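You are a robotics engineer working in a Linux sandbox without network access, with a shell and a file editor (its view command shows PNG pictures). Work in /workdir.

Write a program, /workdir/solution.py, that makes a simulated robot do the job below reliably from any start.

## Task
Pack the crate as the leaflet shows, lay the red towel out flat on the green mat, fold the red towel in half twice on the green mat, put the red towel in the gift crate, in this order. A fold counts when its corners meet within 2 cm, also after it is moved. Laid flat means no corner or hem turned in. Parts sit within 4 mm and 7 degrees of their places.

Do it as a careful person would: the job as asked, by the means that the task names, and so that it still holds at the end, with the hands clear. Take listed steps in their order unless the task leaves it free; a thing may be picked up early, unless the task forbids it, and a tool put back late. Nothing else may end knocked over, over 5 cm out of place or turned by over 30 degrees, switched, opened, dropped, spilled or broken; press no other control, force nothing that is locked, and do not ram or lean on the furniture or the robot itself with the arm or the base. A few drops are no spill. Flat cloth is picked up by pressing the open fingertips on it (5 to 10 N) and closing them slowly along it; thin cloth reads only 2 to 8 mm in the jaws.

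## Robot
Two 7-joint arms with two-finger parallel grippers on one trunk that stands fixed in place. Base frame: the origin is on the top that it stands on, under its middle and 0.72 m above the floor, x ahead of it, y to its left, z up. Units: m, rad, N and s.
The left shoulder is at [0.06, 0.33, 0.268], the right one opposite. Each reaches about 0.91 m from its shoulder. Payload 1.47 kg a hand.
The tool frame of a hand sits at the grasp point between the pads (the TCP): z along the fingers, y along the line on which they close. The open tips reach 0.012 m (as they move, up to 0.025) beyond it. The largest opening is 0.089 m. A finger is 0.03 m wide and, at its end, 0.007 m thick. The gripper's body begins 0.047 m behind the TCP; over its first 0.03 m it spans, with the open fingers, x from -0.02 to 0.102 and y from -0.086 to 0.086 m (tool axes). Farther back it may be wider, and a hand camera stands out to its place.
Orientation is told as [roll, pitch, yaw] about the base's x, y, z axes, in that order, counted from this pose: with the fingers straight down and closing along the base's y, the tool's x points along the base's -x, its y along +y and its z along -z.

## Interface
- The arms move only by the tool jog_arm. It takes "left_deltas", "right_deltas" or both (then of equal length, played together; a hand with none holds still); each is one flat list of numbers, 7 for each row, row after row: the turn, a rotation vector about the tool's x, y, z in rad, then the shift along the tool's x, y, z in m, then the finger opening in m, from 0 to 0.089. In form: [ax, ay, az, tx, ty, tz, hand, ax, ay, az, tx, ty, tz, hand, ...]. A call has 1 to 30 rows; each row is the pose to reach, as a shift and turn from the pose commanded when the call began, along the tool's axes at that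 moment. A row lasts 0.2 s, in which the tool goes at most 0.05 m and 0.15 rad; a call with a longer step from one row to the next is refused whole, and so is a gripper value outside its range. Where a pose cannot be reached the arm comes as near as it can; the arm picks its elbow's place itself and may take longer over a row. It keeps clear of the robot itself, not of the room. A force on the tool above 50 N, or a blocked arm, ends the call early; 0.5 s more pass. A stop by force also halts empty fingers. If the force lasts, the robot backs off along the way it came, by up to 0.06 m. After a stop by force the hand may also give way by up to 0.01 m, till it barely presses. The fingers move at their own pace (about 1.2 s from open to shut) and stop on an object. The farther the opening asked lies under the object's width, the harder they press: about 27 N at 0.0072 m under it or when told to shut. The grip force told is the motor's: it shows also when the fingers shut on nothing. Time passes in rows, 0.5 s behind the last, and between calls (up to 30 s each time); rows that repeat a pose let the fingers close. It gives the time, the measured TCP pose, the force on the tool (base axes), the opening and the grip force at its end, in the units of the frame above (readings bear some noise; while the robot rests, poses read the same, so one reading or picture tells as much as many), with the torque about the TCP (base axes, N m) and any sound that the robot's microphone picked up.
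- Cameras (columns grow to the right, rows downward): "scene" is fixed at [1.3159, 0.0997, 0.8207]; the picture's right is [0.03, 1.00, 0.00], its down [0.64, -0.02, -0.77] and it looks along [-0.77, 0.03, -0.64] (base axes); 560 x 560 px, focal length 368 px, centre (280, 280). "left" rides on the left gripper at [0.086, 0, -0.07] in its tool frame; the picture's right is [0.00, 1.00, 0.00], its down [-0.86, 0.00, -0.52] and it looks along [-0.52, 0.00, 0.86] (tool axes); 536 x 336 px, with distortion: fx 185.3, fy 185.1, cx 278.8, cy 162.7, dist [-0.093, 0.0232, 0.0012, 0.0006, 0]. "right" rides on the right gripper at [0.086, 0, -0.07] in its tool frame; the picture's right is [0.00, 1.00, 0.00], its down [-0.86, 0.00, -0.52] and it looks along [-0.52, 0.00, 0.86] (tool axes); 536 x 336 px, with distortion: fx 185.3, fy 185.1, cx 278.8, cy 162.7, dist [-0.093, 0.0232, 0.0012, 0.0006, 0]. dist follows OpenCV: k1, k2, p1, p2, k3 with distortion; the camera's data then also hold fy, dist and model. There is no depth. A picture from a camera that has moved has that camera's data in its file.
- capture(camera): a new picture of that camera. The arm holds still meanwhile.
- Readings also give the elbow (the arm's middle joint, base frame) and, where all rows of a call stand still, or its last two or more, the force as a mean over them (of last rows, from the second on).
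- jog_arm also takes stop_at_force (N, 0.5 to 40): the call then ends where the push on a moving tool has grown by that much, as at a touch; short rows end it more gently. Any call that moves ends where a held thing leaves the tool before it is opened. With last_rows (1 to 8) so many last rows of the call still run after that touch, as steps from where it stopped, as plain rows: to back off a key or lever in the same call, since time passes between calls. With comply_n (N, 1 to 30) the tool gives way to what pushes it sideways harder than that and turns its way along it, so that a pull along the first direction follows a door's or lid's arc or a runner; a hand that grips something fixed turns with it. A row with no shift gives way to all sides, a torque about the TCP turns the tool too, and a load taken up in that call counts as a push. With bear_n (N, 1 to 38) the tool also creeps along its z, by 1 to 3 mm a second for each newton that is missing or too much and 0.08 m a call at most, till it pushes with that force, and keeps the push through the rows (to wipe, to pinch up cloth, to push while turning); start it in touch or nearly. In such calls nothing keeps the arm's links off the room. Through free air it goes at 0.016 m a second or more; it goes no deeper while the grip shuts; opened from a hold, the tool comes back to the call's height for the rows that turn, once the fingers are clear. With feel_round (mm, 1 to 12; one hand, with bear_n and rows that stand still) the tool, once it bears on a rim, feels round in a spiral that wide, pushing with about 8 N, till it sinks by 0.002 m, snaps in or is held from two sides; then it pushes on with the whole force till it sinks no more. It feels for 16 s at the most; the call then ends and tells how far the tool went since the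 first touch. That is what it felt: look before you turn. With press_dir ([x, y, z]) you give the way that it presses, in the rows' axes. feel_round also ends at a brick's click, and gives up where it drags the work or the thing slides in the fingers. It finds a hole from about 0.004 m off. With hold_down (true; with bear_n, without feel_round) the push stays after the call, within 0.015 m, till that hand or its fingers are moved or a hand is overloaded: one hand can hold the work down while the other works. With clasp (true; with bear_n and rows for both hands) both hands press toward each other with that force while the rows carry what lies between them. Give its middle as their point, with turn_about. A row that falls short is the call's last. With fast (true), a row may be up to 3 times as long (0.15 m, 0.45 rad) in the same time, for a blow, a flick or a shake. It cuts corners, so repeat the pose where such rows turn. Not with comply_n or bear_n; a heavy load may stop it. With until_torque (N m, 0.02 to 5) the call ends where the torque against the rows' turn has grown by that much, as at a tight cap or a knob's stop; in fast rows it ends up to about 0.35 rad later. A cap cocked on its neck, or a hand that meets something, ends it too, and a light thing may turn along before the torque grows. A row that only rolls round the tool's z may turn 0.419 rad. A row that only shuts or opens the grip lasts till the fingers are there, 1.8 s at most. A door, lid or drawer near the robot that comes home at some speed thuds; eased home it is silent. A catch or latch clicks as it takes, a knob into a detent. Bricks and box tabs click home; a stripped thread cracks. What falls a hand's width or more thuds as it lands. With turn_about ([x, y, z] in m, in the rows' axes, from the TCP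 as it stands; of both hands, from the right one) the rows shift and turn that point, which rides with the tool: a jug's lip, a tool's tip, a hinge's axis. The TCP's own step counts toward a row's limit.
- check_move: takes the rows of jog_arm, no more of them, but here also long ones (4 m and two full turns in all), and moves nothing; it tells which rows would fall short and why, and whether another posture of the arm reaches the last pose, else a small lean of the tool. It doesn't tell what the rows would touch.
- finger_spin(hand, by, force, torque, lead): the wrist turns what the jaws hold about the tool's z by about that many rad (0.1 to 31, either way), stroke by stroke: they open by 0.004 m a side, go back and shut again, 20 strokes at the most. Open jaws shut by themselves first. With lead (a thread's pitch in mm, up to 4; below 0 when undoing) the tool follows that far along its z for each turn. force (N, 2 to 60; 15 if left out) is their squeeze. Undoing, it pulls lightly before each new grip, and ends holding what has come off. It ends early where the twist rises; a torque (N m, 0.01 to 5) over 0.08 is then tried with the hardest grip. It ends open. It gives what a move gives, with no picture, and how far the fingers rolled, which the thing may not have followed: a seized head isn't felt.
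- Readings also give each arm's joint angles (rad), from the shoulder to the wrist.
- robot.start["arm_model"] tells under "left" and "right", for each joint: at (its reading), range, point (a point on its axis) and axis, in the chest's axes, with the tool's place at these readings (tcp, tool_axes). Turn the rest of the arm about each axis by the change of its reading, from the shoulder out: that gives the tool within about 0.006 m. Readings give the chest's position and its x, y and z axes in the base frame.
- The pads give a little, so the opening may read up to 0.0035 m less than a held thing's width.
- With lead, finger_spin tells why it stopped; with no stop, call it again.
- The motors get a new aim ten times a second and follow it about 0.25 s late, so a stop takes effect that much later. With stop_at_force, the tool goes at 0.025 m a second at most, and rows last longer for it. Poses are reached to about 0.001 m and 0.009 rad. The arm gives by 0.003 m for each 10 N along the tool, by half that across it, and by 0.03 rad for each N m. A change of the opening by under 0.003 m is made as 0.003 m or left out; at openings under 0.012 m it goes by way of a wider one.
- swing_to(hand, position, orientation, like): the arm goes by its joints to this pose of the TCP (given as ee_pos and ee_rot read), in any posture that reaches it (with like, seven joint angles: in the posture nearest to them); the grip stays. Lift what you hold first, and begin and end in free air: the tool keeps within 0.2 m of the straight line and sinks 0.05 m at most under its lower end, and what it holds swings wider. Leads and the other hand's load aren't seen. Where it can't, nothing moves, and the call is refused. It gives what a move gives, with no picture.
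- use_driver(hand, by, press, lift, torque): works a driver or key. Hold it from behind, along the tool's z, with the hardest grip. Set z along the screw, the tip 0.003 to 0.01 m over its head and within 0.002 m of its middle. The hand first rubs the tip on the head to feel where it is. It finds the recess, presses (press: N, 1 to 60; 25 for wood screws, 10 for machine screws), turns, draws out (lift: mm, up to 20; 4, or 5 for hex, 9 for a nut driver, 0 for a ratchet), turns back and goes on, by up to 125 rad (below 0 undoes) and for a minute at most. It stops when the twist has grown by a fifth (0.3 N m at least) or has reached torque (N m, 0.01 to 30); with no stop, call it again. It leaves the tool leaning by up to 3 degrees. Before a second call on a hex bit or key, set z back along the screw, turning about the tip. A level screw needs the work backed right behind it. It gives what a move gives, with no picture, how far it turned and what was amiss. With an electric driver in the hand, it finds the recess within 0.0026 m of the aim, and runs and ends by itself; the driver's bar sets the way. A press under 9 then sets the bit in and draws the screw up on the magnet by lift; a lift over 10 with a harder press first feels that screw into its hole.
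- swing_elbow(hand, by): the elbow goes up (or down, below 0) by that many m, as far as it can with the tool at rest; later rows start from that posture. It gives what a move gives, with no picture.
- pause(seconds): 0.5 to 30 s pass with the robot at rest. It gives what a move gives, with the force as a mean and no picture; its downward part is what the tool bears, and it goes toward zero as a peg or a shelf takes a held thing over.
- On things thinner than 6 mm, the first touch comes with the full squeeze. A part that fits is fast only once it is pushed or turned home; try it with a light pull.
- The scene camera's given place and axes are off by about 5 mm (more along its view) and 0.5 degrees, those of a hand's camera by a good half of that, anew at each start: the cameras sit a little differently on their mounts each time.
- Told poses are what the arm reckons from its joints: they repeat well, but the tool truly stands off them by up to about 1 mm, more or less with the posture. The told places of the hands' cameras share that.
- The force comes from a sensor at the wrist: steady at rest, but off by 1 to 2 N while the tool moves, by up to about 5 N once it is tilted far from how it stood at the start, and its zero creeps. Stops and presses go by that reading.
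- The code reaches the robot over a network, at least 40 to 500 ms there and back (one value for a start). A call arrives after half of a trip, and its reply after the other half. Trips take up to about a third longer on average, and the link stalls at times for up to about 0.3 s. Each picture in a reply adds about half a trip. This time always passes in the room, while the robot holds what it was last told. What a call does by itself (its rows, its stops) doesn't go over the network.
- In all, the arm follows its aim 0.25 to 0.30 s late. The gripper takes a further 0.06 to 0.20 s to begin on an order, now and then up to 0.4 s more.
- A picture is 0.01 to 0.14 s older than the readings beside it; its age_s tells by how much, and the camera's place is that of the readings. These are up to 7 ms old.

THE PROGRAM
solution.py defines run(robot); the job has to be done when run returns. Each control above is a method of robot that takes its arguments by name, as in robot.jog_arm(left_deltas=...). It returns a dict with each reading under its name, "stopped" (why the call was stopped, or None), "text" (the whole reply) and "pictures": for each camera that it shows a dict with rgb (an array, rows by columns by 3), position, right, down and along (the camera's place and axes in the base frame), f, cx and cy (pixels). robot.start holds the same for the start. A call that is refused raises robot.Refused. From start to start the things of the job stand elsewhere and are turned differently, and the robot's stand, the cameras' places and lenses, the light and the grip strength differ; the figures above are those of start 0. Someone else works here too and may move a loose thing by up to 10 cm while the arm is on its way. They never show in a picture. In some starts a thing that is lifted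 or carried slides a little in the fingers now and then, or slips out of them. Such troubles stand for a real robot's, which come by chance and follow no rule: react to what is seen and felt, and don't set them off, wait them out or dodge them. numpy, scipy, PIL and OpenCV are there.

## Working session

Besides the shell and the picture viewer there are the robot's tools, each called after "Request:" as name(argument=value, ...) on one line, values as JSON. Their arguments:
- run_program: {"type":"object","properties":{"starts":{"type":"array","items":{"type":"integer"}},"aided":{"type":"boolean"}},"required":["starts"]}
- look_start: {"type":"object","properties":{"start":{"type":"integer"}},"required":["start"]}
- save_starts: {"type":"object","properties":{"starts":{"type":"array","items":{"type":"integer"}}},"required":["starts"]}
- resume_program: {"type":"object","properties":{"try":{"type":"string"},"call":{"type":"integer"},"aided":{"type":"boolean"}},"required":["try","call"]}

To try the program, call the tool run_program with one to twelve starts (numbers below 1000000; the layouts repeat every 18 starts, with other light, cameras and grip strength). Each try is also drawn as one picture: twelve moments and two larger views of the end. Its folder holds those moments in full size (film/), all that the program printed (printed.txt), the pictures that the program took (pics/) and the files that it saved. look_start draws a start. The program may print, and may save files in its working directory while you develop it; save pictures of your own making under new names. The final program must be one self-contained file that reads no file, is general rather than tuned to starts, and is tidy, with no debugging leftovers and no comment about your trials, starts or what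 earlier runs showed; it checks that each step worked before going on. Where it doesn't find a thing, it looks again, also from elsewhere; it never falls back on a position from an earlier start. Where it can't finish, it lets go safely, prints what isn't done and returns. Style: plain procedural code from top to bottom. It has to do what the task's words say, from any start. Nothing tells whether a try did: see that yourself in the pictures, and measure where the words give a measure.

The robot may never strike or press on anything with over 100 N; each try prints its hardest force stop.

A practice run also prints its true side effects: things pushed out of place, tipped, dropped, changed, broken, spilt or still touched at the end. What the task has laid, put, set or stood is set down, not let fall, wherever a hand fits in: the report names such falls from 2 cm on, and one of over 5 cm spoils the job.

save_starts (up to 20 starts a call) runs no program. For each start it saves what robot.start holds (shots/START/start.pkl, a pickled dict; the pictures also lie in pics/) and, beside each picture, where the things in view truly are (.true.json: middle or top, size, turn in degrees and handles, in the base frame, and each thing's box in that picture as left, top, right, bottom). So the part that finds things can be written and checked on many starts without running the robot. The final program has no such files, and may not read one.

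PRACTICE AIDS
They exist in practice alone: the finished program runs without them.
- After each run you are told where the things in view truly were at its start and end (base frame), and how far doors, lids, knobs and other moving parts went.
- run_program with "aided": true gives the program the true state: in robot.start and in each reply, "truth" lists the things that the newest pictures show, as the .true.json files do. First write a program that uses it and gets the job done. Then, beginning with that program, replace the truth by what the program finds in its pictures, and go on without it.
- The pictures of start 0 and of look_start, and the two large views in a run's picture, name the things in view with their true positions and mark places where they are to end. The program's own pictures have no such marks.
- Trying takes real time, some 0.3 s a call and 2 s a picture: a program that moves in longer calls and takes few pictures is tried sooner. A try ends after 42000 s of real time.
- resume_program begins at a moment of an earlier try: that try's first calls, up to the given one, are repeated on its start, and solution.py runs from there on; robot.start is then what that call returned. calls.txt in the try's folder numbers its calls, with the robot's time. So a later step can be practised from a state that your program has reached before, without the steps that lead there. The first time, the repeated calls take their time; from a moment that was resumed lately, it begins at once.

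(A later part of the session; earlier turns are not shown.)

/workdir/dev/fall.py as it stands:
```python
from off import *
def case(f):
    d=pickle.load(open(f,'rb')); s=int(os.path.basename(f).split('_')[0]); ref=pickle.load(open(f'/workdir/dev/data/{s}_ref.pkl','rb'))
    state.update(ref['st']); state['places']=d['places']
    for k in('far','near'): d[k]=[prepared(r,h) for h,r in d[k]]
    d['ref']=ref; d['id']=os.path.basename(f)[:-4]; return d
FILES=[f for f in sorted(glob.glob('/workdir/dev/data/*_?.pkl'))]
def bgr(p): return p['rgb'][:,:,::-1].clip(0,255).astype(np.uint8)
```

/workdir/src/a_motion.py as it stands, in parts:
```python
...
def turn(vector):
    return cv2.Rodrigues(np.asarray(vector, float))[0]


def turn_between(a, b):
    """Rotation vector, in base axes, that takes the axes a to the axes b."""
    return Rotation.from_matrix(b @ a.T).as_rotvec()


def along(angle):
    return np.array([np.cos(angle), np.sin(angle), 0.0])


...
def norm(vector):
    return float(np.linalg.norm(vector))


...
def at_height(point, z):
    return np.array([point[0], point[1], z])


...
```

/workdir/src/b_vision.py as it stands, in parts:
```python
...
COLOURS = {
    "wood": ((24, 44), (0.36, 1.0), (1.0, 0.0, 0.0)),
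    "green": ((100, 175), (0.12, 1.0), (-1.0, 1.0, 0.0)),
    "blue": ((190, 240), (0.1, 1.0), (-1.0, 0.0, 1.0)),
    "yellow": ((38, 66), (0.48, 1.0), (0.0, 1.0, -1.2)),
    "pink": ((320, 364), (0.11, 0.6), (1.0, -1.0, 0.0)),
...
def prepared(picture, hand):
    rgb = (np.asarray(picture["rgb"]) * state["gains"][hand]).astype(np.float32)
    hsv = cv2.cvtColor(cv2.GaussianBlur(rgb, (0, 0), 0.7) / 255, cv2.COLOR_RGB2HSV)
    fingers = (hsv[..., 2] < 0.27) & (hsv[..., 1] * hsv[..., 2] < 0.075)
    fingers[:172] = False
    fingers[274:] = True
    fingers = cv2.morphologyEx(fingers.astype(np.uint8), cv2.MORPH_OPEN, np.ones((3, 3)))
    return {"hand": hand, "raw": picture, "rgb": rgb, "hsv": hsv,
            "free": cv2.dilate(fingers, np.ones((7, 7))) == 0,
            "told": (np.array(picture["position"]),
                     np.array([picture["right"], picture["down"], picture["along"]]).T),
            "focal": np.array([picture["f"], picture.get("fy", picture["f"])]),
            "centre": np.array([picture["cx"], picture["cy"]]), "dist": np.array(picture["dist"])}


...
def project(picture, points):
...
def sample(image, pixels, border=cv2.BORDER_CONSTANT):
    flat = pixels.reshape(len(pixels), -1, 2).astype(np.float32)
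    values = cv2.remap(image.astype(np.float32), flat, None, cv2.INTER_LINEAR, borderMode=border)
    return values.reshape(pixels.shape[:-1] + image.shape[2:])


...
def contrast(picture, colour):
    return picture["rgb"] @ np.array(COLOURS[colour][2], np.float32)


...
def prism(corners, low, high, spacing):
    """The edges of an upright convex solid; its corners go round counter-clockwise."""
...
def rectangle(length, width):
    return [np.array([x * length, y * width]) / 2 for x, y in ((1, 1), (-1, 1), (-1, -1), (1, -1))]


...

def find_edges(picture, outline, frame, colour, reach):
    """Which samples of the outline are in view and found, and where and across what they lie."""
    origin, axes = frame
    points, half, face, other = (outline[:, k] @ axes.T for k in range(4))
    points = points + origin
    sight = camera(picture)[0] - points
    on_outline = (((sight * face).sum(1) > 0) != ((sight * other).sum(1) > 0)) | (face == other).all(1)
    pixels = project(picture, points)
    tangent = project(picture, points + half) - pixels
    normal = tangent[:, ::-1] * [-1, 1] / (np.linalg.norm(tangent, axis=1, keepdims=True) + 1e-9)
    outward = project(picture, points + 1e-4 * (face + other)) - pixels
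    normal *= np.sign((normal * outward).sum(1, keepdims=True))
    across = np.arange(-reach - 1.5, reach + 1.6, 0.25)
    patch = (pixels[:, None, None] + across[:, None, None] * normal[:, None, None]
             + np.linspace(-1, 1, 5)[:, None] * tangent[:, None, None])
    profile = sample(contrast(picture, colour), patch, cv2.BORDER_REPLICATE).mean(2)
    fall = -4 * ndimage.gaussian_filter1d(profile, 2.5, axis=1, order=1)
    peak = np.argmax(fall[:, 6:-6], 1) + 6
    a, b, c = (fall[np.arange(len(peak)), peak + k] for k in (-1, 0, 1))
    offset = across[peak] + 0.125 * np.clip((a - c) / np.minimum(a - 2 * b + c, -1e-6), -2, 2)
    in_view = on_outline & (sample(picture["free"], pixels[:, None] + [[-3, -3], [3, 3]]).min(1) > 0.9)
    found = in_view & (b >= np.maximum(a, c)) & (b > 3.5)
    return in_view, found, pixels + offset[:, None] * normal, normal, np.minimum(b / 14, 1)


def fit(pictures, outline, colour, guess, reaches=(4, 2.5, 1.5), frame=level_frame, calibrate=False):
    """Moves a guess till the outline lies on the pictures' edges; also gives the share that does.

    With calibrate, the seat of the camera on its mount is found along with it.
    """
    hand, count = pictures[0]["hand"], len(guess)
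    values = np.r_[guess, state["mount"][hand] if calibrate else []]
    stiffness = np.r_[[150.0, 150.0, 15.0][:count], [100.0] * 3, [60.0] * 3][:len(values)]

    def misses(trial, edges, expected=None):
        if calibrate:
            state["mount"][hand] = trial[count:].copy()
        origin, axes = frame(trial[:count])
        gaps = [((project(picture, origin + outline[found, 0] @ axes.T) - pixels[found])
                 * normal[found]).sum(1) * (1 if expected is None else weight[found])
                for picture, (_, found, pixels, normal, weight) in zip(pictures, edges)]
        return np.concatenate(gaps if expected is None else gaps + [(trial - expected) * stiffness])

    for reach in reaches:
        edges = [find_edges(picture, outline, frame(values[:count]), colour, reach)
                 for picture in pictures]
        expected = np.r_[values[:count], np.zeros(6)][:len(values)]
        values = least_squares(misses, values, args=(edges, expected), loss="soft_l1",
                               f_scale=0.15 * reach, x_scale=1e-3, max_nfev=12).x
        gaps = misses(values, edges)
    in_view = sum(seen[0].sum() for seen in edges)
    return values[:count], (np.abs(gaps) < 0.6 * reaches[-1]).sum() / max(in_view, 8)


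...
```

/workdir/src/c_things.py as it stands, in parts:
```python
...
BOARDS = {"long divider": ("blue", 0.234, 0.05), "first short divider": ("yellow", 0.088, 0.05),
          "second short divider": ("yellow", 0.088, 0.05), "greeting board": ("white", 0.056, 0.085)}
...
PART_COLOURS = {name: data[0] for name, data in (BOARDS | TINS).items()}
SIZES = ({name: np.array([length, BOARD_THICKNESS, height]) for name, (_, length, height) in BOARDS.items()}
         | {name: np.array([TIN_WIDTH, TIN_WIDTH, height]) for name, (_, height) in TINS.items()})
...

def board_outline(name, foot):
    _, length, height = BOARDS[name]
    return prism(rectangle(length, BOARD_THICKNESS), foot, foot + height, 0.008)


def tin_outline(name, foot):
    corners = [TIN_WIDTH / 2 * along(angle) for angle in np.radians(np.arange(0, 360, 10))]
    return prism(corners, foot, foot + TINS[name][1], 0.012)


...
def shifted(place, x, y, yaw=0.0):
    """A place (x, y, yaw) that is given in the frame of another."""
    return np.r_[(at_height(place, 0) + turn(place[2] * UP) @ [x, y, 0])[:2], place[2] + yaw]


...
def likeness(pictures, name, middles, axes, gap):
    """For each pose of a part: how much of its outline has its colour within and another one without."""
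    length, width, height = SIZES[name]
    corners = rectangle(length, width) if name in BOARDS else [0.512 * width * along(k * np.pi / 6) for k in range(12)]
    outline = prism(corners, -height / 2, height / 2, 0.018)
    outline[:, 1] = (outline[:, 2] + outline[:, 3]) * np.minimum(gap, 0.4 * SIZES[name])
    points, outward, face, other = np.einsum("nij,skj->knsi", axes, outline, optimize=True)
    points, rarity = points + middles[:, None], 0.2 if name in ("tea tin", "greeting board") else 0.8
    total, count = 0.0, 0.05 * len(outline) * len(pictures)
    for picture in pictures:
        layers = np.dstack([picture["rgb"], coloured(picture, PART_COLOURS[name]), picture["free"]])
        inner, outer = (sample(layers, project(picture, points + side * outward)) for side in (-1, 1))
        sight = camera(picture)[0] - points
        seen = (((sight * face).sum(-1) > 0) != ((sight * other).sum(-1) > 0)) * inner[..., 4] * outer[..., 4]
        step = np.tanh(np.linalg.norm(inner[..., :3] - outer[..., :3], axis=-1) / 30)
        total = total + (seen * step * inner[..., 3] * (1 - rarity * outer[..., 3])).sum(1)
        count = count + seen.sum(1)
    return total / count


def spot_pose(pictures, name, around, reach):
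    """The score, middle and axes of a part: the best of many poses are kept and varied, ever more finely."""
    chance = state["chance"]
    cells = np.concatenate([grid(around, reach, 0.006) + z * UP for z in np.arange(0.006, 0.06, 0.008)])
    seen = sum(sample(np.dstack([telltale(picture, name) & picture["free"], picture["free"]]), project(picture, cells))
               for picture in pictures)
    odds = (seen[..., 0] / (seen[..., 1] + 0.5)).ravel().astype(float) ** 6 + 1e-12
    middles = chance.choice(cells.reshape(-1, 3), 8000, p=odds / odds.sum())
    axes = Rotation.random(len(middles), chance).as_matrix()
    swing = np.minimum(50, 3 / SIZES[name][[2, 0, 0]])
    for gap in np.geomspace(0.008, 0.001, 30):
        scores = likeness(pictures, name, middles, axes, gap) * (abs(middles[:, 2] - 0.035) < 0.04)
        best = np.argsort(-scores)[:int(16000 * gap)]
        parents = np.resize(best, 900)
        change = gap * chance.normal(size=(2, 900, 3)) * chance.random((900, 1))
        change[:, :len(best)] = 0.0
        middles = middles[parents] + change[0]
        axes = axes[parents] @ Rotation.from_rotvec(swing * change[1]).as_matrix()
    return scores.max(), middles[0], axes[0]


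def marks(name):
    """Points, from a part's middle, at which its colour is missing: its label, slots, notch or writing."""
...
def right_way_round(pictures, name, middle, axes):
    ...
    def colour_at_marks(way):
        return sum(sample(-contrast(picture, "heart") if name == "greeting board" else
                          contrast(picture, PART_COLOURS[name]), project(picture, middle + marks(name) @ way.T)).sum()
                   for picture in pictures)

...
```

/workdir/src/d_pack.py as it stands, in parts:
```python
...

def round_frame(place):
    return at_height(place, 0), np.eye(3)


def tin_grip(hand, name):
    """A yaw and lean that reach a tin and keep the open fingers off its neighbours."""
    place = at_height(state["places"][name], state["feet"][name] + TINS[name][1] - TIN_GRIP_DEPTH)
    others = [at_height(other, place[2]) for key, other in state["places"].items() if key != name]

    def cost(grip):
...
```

View /workdir/v.png

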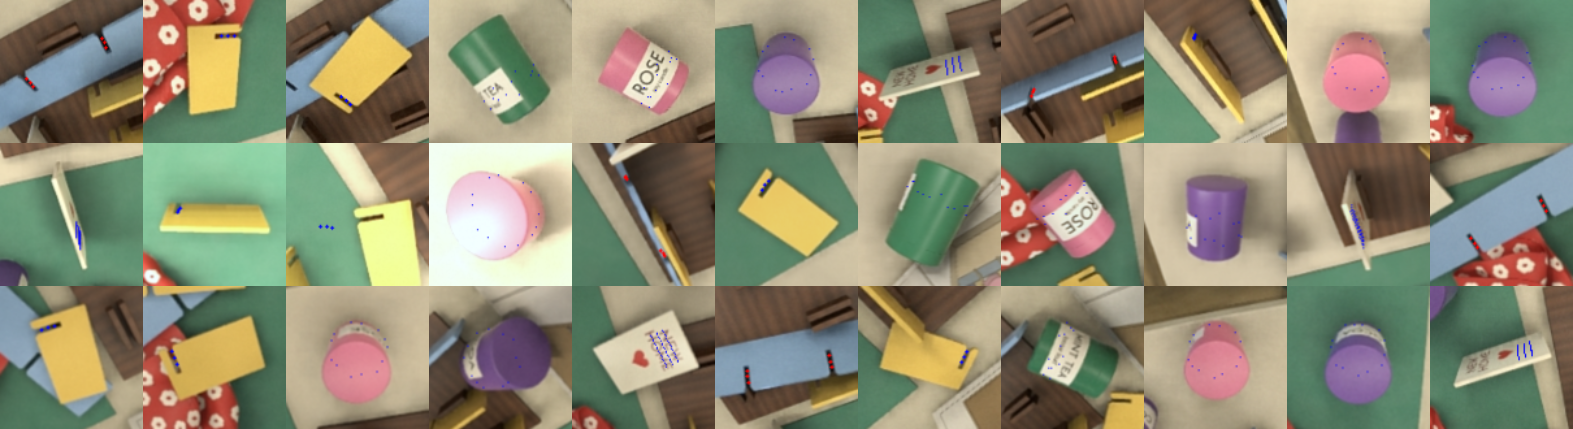

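```bash
cd /workdir/dev; cat > x.py <<'E'
from fall import *
for k in ['122_2','122_1','120_1','121_1','123_2','124_1','125_2']:
    d=case(f'/workdir/dev/data/{k}.pkl'); print(k,state['gains']['left'].round(2),' '.join(str(sample(p['hsv'],project(p,np.array([d['truth'][0]])))[0].round(2)) for p in d['near']))
    P=[prepared(r,h) for h,r in d['ref']['P']]; p=P[-1]
    for nm,q in [('floor',at_height(shifted(state['crate'],0,0.04),.005)),('rim',at_height(shifted(state['crate'],0.1206,0.04),.0415)),('wall',at_height(shifted(state['crate'],-0.1178,0.04),.03)),('table',at_height(shifted(state['crate'],0.0,-0.18),.0))]: print('    ',nm,sample(p['hsv'],project(p,q[None]))[0].round(2),end='')
    print()
E
python x.py
```

```text
122_2 [0.95 1.   1.05] [67.42  0.38  1.  ] [67.42  0.37  1.  ] [66.8  0.4  1. ] [67.89  0.36  1.  ]
     floor [54.64  0.29  0.95]     rim [53.91  0.23  0.93]     wall [44.48  0.35  0.89]     table [42.49  0.22  0.85]
122_1 [0.95 1.   1.05] [60.53  0.39  0.93] [47.78  0.61  0.87] [67.83  0.36  0.98] [58.66  0.46  0.62]
     floor [54.64  0.29  0.95]     rim [53.91  0.23  0.93]     wall [44.48  0.35  0.89]     table [42.49  0.22  0.85]
120_1 [0.98 1.   0.99] [44.43  0.59  0.9 ] [45.14  0.58  0.97] [44.67  0.56  0.93] [44.74  0.58  0.94]
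     floor [38.7   0.39  0.77]     rim [39.03  0.32  0.74]     wall [38.47  0.43  0.61]     table [43.13  0.22  0.69]
121_1 [1.01 1.   0.99] [46.95  0.59  0.63] [39.75  0.66  0.66] [39.6   0.66  0.63] [47.63  0.56  0.63]
     floor [37.82  0.39  0.93]     rim [38.76  0.29  0.9 ]     wall [37.02  0.42  0.73]     table [40.94  0.24  0.79]
123_2 [0.92 1.   1.11] [51.09  0.53  0.92] [46.37  0.56  0.92] [46.64  0.57  0.92] [50.2   0.5   0.92]
     floor [37.22  0.39  0.83]     rim [36.97  0.29  0.64]     wall [36.41  0.42  0.66]     table [40.55  0.24  0.66]
124_1 [1.04 1.   0.95] [42.99  0.58  0.87] [42.49  0.57  0.91] [42.68  0.6   0.94] [43.04  0.57  0.85]
     floor [37.29  0.4   0.8 ]     rim [37.48  0.34  0.76]     wall [36.73  0.41  0.67]     table [42.22  0.25  0.63]
125_2 [1. 1. 1.] [42.65  0.59  0.87] [42.61  0.58  0.9 ] [42.75  0.6   0.86] [42.99  0.58  0.91]
     floor [37.93  0.4   0.77]     rim [38.7   0.3   0.75]     wall [36.7   0.43  0.6 ]     table [40.85  0.24  0.61]
```

```bash
cd /workdir; cat > /tmp/e2.py <<'E'
import sys; sys.path.insert(0,'dev'); from ed import F
with F('b_vision.py') as f:
    f.rep('''    fingers = (hsv[..., 2] < 0.27)''','''    washed_out = (np.asarray(picture["rgb"])[..., 0] > 250) & ((abs(hsv[..., 0] - 60) < 15) | (hsv[..., 1] < 0.1))
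    hsv[washed_out] = hsv[washed_out] * [0, 1.35, 1] + [43, 0, 0]
    fingers = (hsv[..., 2] < 0.27)''')
    f.rep('''def find_edges(''','''def round_frame(place):
    return at_height(place, 0), np.eye(3)


def free_frame(values):
    return values[:3], turn(values[3:])


def find_edges(''')
    f.rep('''np.r_[[150.0, 150.0, 15.0][:count], [100.0] * 3''','''np.r_[([150.0] * max(2, count - 3) + [15.0] * 3)[:count], [100.0] * 3''')
    f.rep('''    profile = sample(contrast(picture, colour), patch, cv2.BORDER_REPLICATE).mean(2)
    fall = -4 * ndimage.gaussian_filter1d(profile, 2.5, axis=1, order=1)
''','''    profile = sample(picture["rgb"], patch, cv2.BORDER_REPLICATE).mean(2)
    fall = -4 * ndimage.gaussian_filter1d(profile, 2.5, axis=1, order=1)
    fall = fall @ COLOURS[colour][2] if colour else 0.7 * np.linalg.norm(fall, axis=-1)
''')
    f.rep('''"""Which samples of the outline are in view and found, and where and across what they lie."""''','''"""Which samples of the outline are in view and found, and where and across what they lie.

    An edge is where the colour falls off; with no colour given, it is any step in the picture.
    """''')
with F('d_pack.py') as f: f.sub('round_frame','')
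with F('c_things.py') as f:
    f.rep('''        return sum(sample(-contrast(picture, "heart") if name == "greeting board" else
                          contrast(picture, PART_COLOURS[name]), project(picture, middle + marks(name) @ way.T)).sum()''','''        return sum(sample(contrast(picture, PART_COLOURS[name]), project(picture, middle + marks(name) @ way.T)).sum()''')
    f.rep('''    return scores.max(), middles[0], axes[0]
''','''    guess = np.r_[middles[0], turn_between(np.eye(3), axes[0])]
    values, share = fit(pictures, part_outline(name, -SIZES[name][2] / 2), edge_colour(name), guess, (3, 2), free_frame)
    note("spotted", name, round(scores.max(), 2), round(share, 2))
    return scores.max(), *free_frame(values)
''')
    f.rep('np.geomspace(0.008, 0.001, 30)','np.geomspace(0.008, 0.002, 20)')
    f.sub('board_outline','')
    f.sub('tin_outline','''def part_outline(name, foot):
    length, width, height = SIZES[name]
    if name in BOARDS:
        return prism(rectangle(length, width), foot, foot + height, 0.008)
    return prism([width / 2 * along(k * np.pi / 18) for k in range(36)], foot, foot + height, 0.012)


def edge_colour(name):
    """The tea tin and the greeting board may stand before their own colour: the mat's and the table's."""
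    return None if name in ("tea tin", "greeting board") else PART_COLOURS[name]
''')
    f.rep('0.2 if name in ("tea tin", "greeting board") else 0.8','0.8 if edge_colour(name) else 0.2')
E
python /tmp/e2.py; sed -i 's/board_outline/part_outline/g; s/tin_outline/part_outline/g' src/*.py dev/loc.py; cat >> dev/fall.py <<'E'
class R:
    def note(s,*a): print(*a[2:],end=' ')
state['robot']=R()
E
cd dev; python loc.py 2
```

```text
0.85 0.95 120_0 long d 0.85 [-0.6 -0.1 -0.8] tilt 67/67 dyaw 0 1.5s
0.76 0.95 120_1 first  0.76 [0.1 0.2 0.4] tilt 69/71 dyaw 0 1.0s
0.8 0.92 120_2 second 0.80 [-0.1  1.  -0.1] tilt 92/91 dyaw -1 1.0s
0.73 0.98 120_3 tea ti 0.73 [ 0.2  0.3 -1.6] tilt 88/89  1.5s
0.6 0.78 120_4 candle 0.60 [ 0.2  0.1 -0.7] tilt 88/89  1.2s
0.62 0.97 120_5 cocoa  0.62 [-0.5 -0.1 -0.5] tilt 1/0  1.6s
0.83 0.98 120_6 greeti 0.83 [-0.8 -0.  -1. ] tilt 92/92 dyaw -3 1.0s
0.72 0.91 121_0 long d 0.72 [-0.1  0.3 -0.1] tilt 0/0 dyaw -0 1.5s
0.65 0.83 121_1 first  0.65 [0.6 0.4 0.1] tilt 0/0 dyaw -0 0.9s
0.6 0.93 121_4 candle 0.60 [-0.2  0.1 -0.2] tilt 1/0  1.2s
0.65 0.96 121_5 cocoa  0.65 [ 0.4 -0.1 -0.5] tilt 0/0  1.3s
0.82 0.97 121_6 greeti 0.82 [-0.1 -0.3 -0.6] tilt 90/90 dyaw -23 1.0s
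0.51 0.81 122_1 first  0.51 [-0.2 -0.7  0. ] tilt 2/0 dyaw -0 0.9s
0.72 0.77 122_2 second 0.72 [-0.5  0.1  1.5] tilt 89/87 dyaw -0 0.9s
0.56 0.86 122_4 candle 0.56 [-0.3 -0.3 -0. ] tilt 2/0  1.2s
0.72 0.9 123_0 long d 0.72 [ 0.6 -0.2 -0.4] tilt 13/13 dyaw -0 1.4s
0.75 0.79 123_2 second 0.75 [-0.3 -0.4 -3. ] tilt 89/90 dyaw 1 1.0s
0.63 0.86 123_3 tea ti 0.63 [-0.3  0.4 -0.4] tilt 90/89  1.3s
0.76 0.84 123_4 candle 0.76 [-0.7  0.2 -0.7] tilt 90/89  1.2s
0.67 0.91 123_5 cocoa  0.67 [-0.2 -0.2 -0.4] tilt 89/89  1.4s
0.7 0.89 123_6 greeti 0.70 [-0.3 -0.3 -1. ] tilt 0/0 dyaw -1 1.0s
0.85 0.9 124_0 long d 0.85 [-0.6  0.9  1.3] tilt 83/84 dyaw 0 1.4s
0.67 0.83 124_1 first  0.67 [-0.1  1.1  0.9] tilt 93/94 dyaw 0 1.0s
0.77 0.93 124_2 second 0.77 [-1.   0.7  1.1] tilt 81/83 dyaw 0 1.0s
0.58 0.95 124_4 candle 0.58 [0.1 1.6 0.8] tilt 0/0  1.2s
0.67 0.74 124_5 cocoa  0.67 [ 0.1  1.7 -0.6] tilt 41/43  1.4s
0.85 0.91 124_6 greeti 0.85 [-0.7  1.   1.2] tilt 75/76 dyaw -1 1.1s
0.86 0.97 125_0 long d 0.86 [ 0.1 -0.2 -0.5] tilt 42/41 dyaw -0 1.5s
0.83 0.96 125_2 second 0.83 [-0.2 -0.5 -0.7] tilt 93/92 dyaw -0 1.0s
0.55 0.92 125_3 tea ti 0.55 [-0.6  0.5 -0.7] tilt 88/90  1.4s
0.62 0.84 125_4 candle 0.62 [-0.2  0.9 -1.1] tilt 2/0  1.3s
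0.64 0.95 125_5 cocoa  0.64 [ 0.7  0.7 -0.6] tilt 0/0  1.5s
0.82 0.95 125_6 greeti 0.82 [ 0.5 -0.6 -0.3] tilt 90/90 dyaw -32 1.2s
```

View /workdir/v.png

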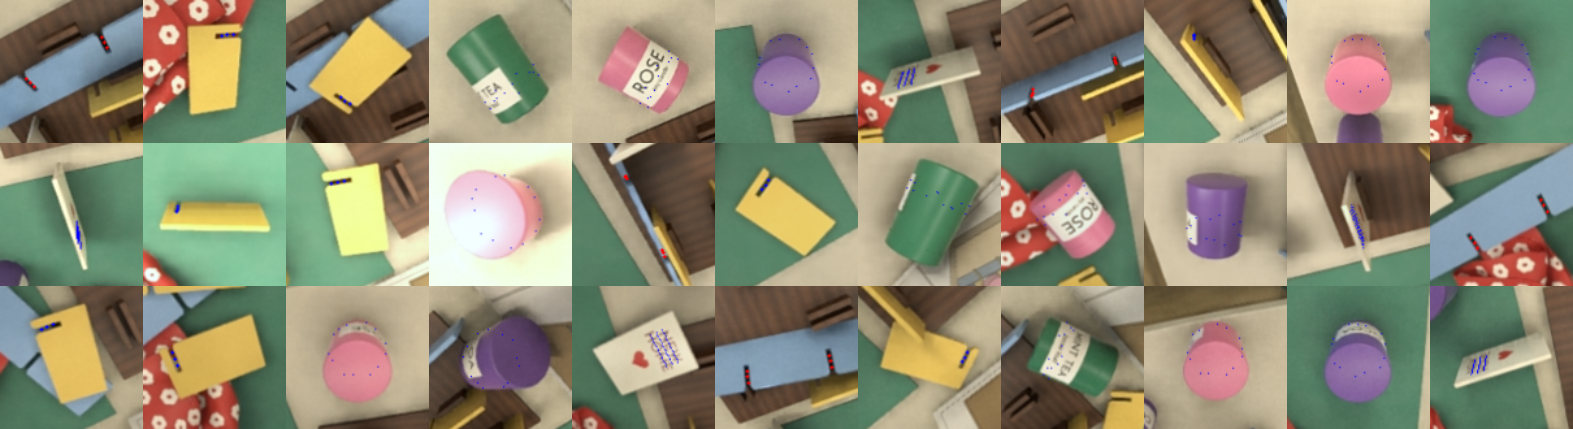

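```bash
cd /workdir; sed -n 1,330p src/e_towel.py
```

```text
# ---------------------------------------------------------------- seeing the towel

TOWEL = np.array([0.395, 0.275])
PITCH = 0.028           # of the flowers in a row; the rows run along the long hems
MAP_CELL = 0.002


def way(u, v):
    """A level vector: u along the mat toward the robot's left, v across it away from the robot."""
    return u * along(state["mat"][2]) + v * along(state["mat"][2] - np.pi / 2)


def on_mat(u, v, z=0.0):
    return at_height(state["mat"], MAT_TOP + z) + way(u, v)


def disc(radius):
    return cv2.getStructuringElement(cv2.MORPH_ELLIPSE, (2 * radius + 1,) * 2)


def largest_part(mask):
    parts, count = ndimage.label(mask)
    return parts == 1 + np.argmax(np.bincount(parts.ravel(), minlength=2)[1:])


def cloth_on(picture, points):
    """Which points of a grid with 2 mm between them the towel covers, its white flowers included."""
    hue, saturation, value = np.moveaxis(picture["hsv"], -1, 0)
    red = coloured(picture, "red") & picture["free"]
    pale = (saturation < 0.45) & (value > 0.55) & ~coloured(picture, "green") & picture["free"]
    red, pale = np.moveaxis(sample(np.dstack([red, pale]), project(picture, points)) > 0.5, -1, 0)
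    red = cv2.morphologyEx(red.astype(np.uint8), cv2.MORPH_OPEN, disc(1))
    parts, count = ndimage.label(cv2.morphologyEx(pale.astype(np.uint8), cv2.MORPH_OPEN, disc(2)))
    flowers = (np.bincount(parts.ravel()) < 200)[parts]
    cloth = cv2.morphologyEx(red | flowers, cv2.MORPH_CLOSE, disc(5))
    return ndimage.binary_fill_holes(largest_part(cloth & cv2.dilate(red, disc(7))))


def towel_map(aside=0.0):
    """A grid on the table, the towel's part of it and the picture, taken by the left hand from above."""
    centre = on_mat(0, 0.02)
    eye = at_height(centre, 0.36) + way(aside, 0)
    make_room("left", eye)
    travel("left", *viewpoint(eye, heading(way(0, -1)), 0.2), 0.2, OPEN)
    cells, picture = grid(centre, 0.4, MAP_CELL) + (MAT_TOP + 0.002) * UP, look("left")
    cloth = cloth_on(picture, cells)
    if cloth.sum() * MAP_CELL ** 2 < 0.005:
        raise Trouble("the towel is not in sight")
    note("map", corners())
    return cells, cloth, picture


def right_angles(cells, cloth):
    """The points where the outline is like a flat corner, each with the way into the cloth and its misfit."""
    offsets = grid((0, 0), 0.032, MAP_CELL)
    apart = np.linalg.norm(offsets, axis=-1)
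    ways, misfits = [along(angle) for angle in np.radians(np.arange(0, 360, 6))], []
    for inward in ways:
        wedge = expit((offsets @ inward - np.abs(offsets @ np.cross(UP, inward))) / 0.0007)
        weights = (apart < 0.033) / (apart + 0.012)
        wrong = cv2.filter2D(cloth.astype(np.float32), -1, weights * (1 - 2 * wedge)) + (weights * wedge).sum()
        misfits.append(wrong / (weights * wedge).sum())
    least, which = np.min(misfits, 0), np.argmin(misfits, 0)
    tips = (least < 0.35) & (least == ndimage.minimum_filter(least, 21))
    return [(tip, ways[number], misfit) for tip, number, misfit in zip(cells[tips], which[tips], least[tips])]


def flowers_on(cells, cloth, picture):
    rgb = sample(picture["rgb"], project(picture, cells))
    pale = rgb[..., 1] / (rgb[..., 0] + 10)
    low, high = np.percentile(pale[cloth], [25, 97])
    pale = np.clip((pale - low) / (high - low), 0, 1) * cloth
    blobs = ndimage.gaussian_filter(pale, 2.0) - ndimage.gaussian_filter(pale, 4.0)
    tops = (blobs == ndimage.maximum_filter(blobs, footprint=disc(5))) & (blobs > 0.12)
    weights = np.maximum(blobs, 0)[..., None] ** 2
    sums = cv2.filter2D(np.dstack([cells * weights, weights]), -1, disc(3) * 1.0)[tops]
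    return sums[:, :3] / sums[:, 3:]


def row_share(flowers, start, end, across):
    """The share of a line beside which a row of flowers lies open to view, as along an uncovered long hem."""
    spots = (flowers - start) @ np.c_[unit(end - start), across]
    spots = spots[(spots[:, 1] > -0.02) & (spots[:, 1] < 0.055)]
    gaps = spots[None] - spots[:, None]
    linked = (np.abs(np.linalg.norm(gaps, axis=-1) - PITCH) < 0.0025) & (gaps[..., 0] > 0.86 * PITCH)
    beyond = np.arange(0.02, norm(end - start) - 0.02, 0.005)[:, None] - spots[linked.any(1), 0]
    return ((beyond > 0) & (beyond < PITCH)).any(1).mean()


def height_at(place, pictures):
    """The height at which both pictures show the same pattern, for what the first shows at a place."""
    eye = camera(pictures[0])[0]
    heights = np.arange(0, 0.08, 0.003)
    patch = (grid(place, 0.018, MAP_CELL) + place[2] * UP).reshape(-1, 3)
    patches = eye + (1 - heights / eye[2])[:, None, None] * (patch - eye)
    reds = [sample(cv2.GaussianBlur(coloured(picture, "red") * 1.0, (0, 0), 1.0), project(picture, patches))
            for picture in pictures]
    return heights[np.argmin(((reds[0] - reds[1]) ** 2).sum(1))]


def frame_of(cells, cloth, direction=None):
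    """The middle of the least rectangle round the towel, its axes (the first near u or direction) and its sides."""
    near = state["mat"][2] if direction is None else heading(direction)
    middle, sides, angle = cv2.minAreaRect(cells[cloth][:, :2].astype(np.float32))
    yaw = near + wrap(np.radians(angle) - near, np.pi / 2)
    axes = np.array([along(yaw), along(yaw - np.pi / 2)])
    spread = cells[cloth] @ axes.T
    low, high = np.percentile(spread, [1.5, 98.5], axis=0)
    return at_height((low + high) / 2 @ axes, MAT_TOP), axes, (high - low) / 0.97


# ---------------------------------------------------------------- taking hold of it

PRESS = 6.5
RIDGE = 0.013           # how far the fingers close while they press
TIP_DEPTH = 0.018       # of a pinch across a corner, from its tip
NO_LEAN = np.zeros(3)


def tip_length(width):
    """How far the fingertips reach beyond the grasp point at an opening."""
    return np.interp(width, [0.015, 0.03, 0.045, 0.06, 0.075, OPEN], [0.025, 0.0247, 0.0235, 0.0212, 0.0172, 0.012])


def reaching(hand, place, facing, lean=NO_LEAN, level=False):
    """Fingers down with the camera on the side of facing, tipped by lean and as the reach asks.

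    With level, the reach does not lift one fingertip above the other.
    """
    out = facing if level else unit(at_height(place - SHOULDER[hand], 0))
    for more in sorted(np.arange(-1.3, 1.31, 0.05), key=lambda more: abs(more - 0.01)):
        axes = tool_axes(heading(-facing), lean + more * out)
        body = min((place + axes @ [x, y, -0.047])[2] for x, y in ((0, 0.086), (0, -0.086), (0.102, 0)))
        if 0.205 < wrist_reach(hand, place, axes) < (0.71 if level else 0.66) and body > 0.015:
            return axes
    raise Trouble(f"the {hand} hand cannot reach the towel")


def can_pinch(hand, place):
    """Whether a place is in reach, and clear of the crate, the leaflet and the table's edge."""
    u, v = (place - on_mat(0, 0)) @ np.c_[way(1, 0), way(0, 1)]
    return 0.17 < norm((place - SHOULDER[hand])[:2]) < 0.72 and -0.25 < u < 0.205 and -0.19 < v < 0.185


def clear_away(hand):
    back_off(hand)
    if hand == "right" and aim(hand)[0][2] < SAFE_HEIGHT - 0.01:
        stand_by(hand)
    else:
        park(hand)


def make_room(hand, place):
    """Sends the other hand away if it is idle and near a place that this one is to go to."""
    other = HANDS[hand == "left"]
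    if not holds_cloth(other) and norm((aim(other)[0] - place)[:2]) < 0.27:
        clear_away(other)


def approach(hand, place, axes, width):
    """Goes to a pose low over the mat; from far off, by way of the place past the leaflet."""
    make_room(hand, place)
    if hand == "right" and norm((aim(hand)[0] - on_mat(0, 0))[:2]) > 0.45:
        stand_by(hand)
    travel(hand, place, axes, 0.12, width)


def shut_on_cloth(hand):
    """Fingers that meet a thick fold stop too soon; a second bite holds it firmly."""
    set_fingers(hand, 0.0)
    if grip_force(hand) < 18:
        set_fingers(hand, opening(hand) + 0.005)
        set_fingers(hand, 0.0)


def touch_mat(hand, tips):
    """Lowers fingertips that reach that far beyond the grasp point till they touch the cloth."""
    return descend(hand, tips + 0.015, 3.0) or descend(hand, tips - 0.008, 3.0, step=0.0015)


def gather(hand, middle, facing, span, lean=NO_LEAN, above=0.045, toward=NO_LEAN):
    """Presses the open fingertips on the cloth to both sides of middle, and closes them along it."""
    if not can_pinch(hand, middle):
        raise Trouble(f"the {hand} hand cannot reach the towel")
    axes = reaching(hand, at_height(middle, 0.03), facing, lean, level=True)

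    def row(width, z):
        return at_height(middle, z) + (span - width) / 2 * toward - tip_length(width) * axes[:, 2], axes, width

    approach(hand, *row(span, above))
    touch_mat(hand, tip_length(span))
    widths = [span, span, *np.linspace(span, RIDGE, int(span / 0.006)), RIDGE]
    for _ in range(2):
        z = (aim(hand)[0] + tip_length(opening(hand)) * axes[:, 2])[2]
        play({hand: [row(width, z) for width in widths]}, bear_n=PRESS, press_dir=list(-axes[2]))
        widths = [width for width in widths if width < opening(hand) - 0.004]
        if "left the tool" not in (state["now"]["stopped"] or "") or not widths:
            break
    rise(hand, aim(hand)[0][2] + 0.0065)     # the table's drag would hold the fingers back
    shut_on_cloth(hand)
    rise(hand, aim(hand)[0][2] + 0.01)
    note("gathered", hand, mm(middle), opening(hand), grip_force(hand))


def holds_cloth(hand):
    return state["asked"][hand] == 0 and opening(hand) > 0.0004


def pinch(hand, middle, facing, span, **options):
    for wider in (0.0, 0.012):
        gather(hand, middle, facing, min(span + wider, OPEN), **options)
        if opening(hand) > 0.0014:
            return
    raise Trouble(f"the {hand} hand did not get hold of the towel")


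def carry(goals, step=0.03):
    """Moves hands that hold the towel together, in straight lines, to their (place, axes)."""
    count = max(len(line(aim(hand), goal, step)) for hand, goal in goals.items())
    stopped = play({hand: line(aim(hand), goal, count=count) for hand, goal in goals.items()})
    if stopped or not all(map(holds_cloth, goals)):
        raise Trouble("the towel could not be carried on")
    for hand in goals:
        raise_elbow(hand)


def facing_of(hand):
    return -along(yaw_and_lean(aim(hand)[1])[0])


def overhang(axes):
    """How far the lean of a hand takes the cloth in its fingertips off the place under the grasp point."""
    return 0.02 * (axes[:, 2] + UP)


def held_at(hand):
    return aim(hand)[0] + overhang(aim(hand)[1])


def hold_out(right, direction, length, step=0.03, facings=None):
    """Carries the towel till the right hand holds it at right and the left one that far from there.

    The hands turn with the line between them, unless they are told which way to face.
    """
    twist = turn((heading(direction) - heading(held_at("left") - held_at("right"))) * UP)
    facings, goals = facings or [twist @ facing_of(hand) for hand in HANDS], {}
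    for hand, place, facing in zip(HANDS, (right + length * unit(direction), right), facings):
        axes = reaching(hand, place, facing)
        goals[hand] = place - overhang(axes), axes
    carry(goals, step)


def tighten(step=0.01):
    """Draws the hands apart till the towel pulls at them; gives the length of cloth between them."""
    direction = unit(held_at("left") - held_at("right"))
    slack = (force("right") - force("left")) @ direction / 2
    while norm(held_at("left") - held_at("right")) < norm(TOWEL):
        move("left", aim("left")[0] + step * direction)
        if not all(map(holds_cloth, HANDS)):
            break
        if (force("right") - force("left")) @ direction / 2 > slack + 0.9:
            note("taut", round(norm(held_at("left") - held_at("right")), 3), corners())
            return norm(held_at("left") - held_at("right"))
    raise Trouble("the towel does not hang from both hands")


def let_go(hands=HANDS, width=0.04):
    play({hand: [(*aim(hand), width)] for hand in hands})
    play({hand: line(aim(hand), (aim(hand)[0] - 0.07 * aim(hand)[1][:, 2], aim(hand)[1]), count=3)
          for hand in hands})


def back_off(hand):
    """Takes a hand that leans toward its own base outward, to where it can stand upright."""
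    place, axes = aim(hand)
    out = at_height(place - SHOULDER[hand], 0)
    if norm(out) < 0.26:
        move(hand, at_height(SHOULDER[hand] + 0.26 * unit(out), max(place[2], 0.12)))


def put_down():
    """Lays whatever the hands still hold of the towel on the mat, and takes the right arm out of the way."""
    lifted = [hand for hand in HANDS if holds_cloth(hand) and aim(hand)[0][2] > 0.09]
    if len(lifted) == 2:
        middle = (aim("left")[0] + aim("right")[0]) / 2
        for place in (on_mat(-0.03, 0.04, max(middle[2], 0.4)), on_mat(-0.05, -0.02, 0.06)):
            shift = place - (aim("left")[0] + aim("right")[0]) / 2
            play({hand: line(aim(hand), (aim(hand)[0] + shift, aim(hand)[1])) for hand in HANDS})
    for hand in HANDS[::-1]:
        if lifted != [hand] and state["asked"][hand] < 0.03:
            let_go([hand])
    if lifted != ["right"]:
        clear_away("right")
    if lifted != ["left"]:
        back_off("left")
    if len(lifted) == 1:
        drag_out(lifted[0])
    if lifted == ["right"]:
        clear_away("right")


def drag_out(hand):
    """Trails the towel down along the mat with one hand, so that its lowest corner comes to lie free."""
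    start, end = ((-0.14, 0.04), (0.15, 0.07)) if hand == "left" else ((-0.05, 0.1), (-0.1, -0.15))
    facing = way(0, 1) if hand == "left" else way(1, 0)
    park(HANDS[hand == "left"])
    rise(hand, 0.48)
    for place in (on_mat(*start, 0.48), on_mat(*start, 0.33), on_mat(*end, 0.05)):
        travel(hand, place, reaching(hand, place, facing), 0.0)
    let_go([hand], 0.06)


# ---------------------------------------------------------------- laying it flat

ROUNDS = 3
HANGING_END = 0.44   # the height at which the right hand takes the end of the hanging towel


def pointing(hand):
    """The way that a hand points when it holds the towel in the air."""
    return heading(state["hanging"] - SHOULDER[hand]) - (1.0 if hand == "left" else 0.0)


def level_hand(hand, lean=1.4):
    return tool_axes(pointing(hand) + np.pi, lean * along(pointing(hand)))


def hanging_tips(picture, top):
    """The towel's points that seem to hang farthest from top, taken to lie in the upright plane under it."""
    eye = camera(picture)[0]
```

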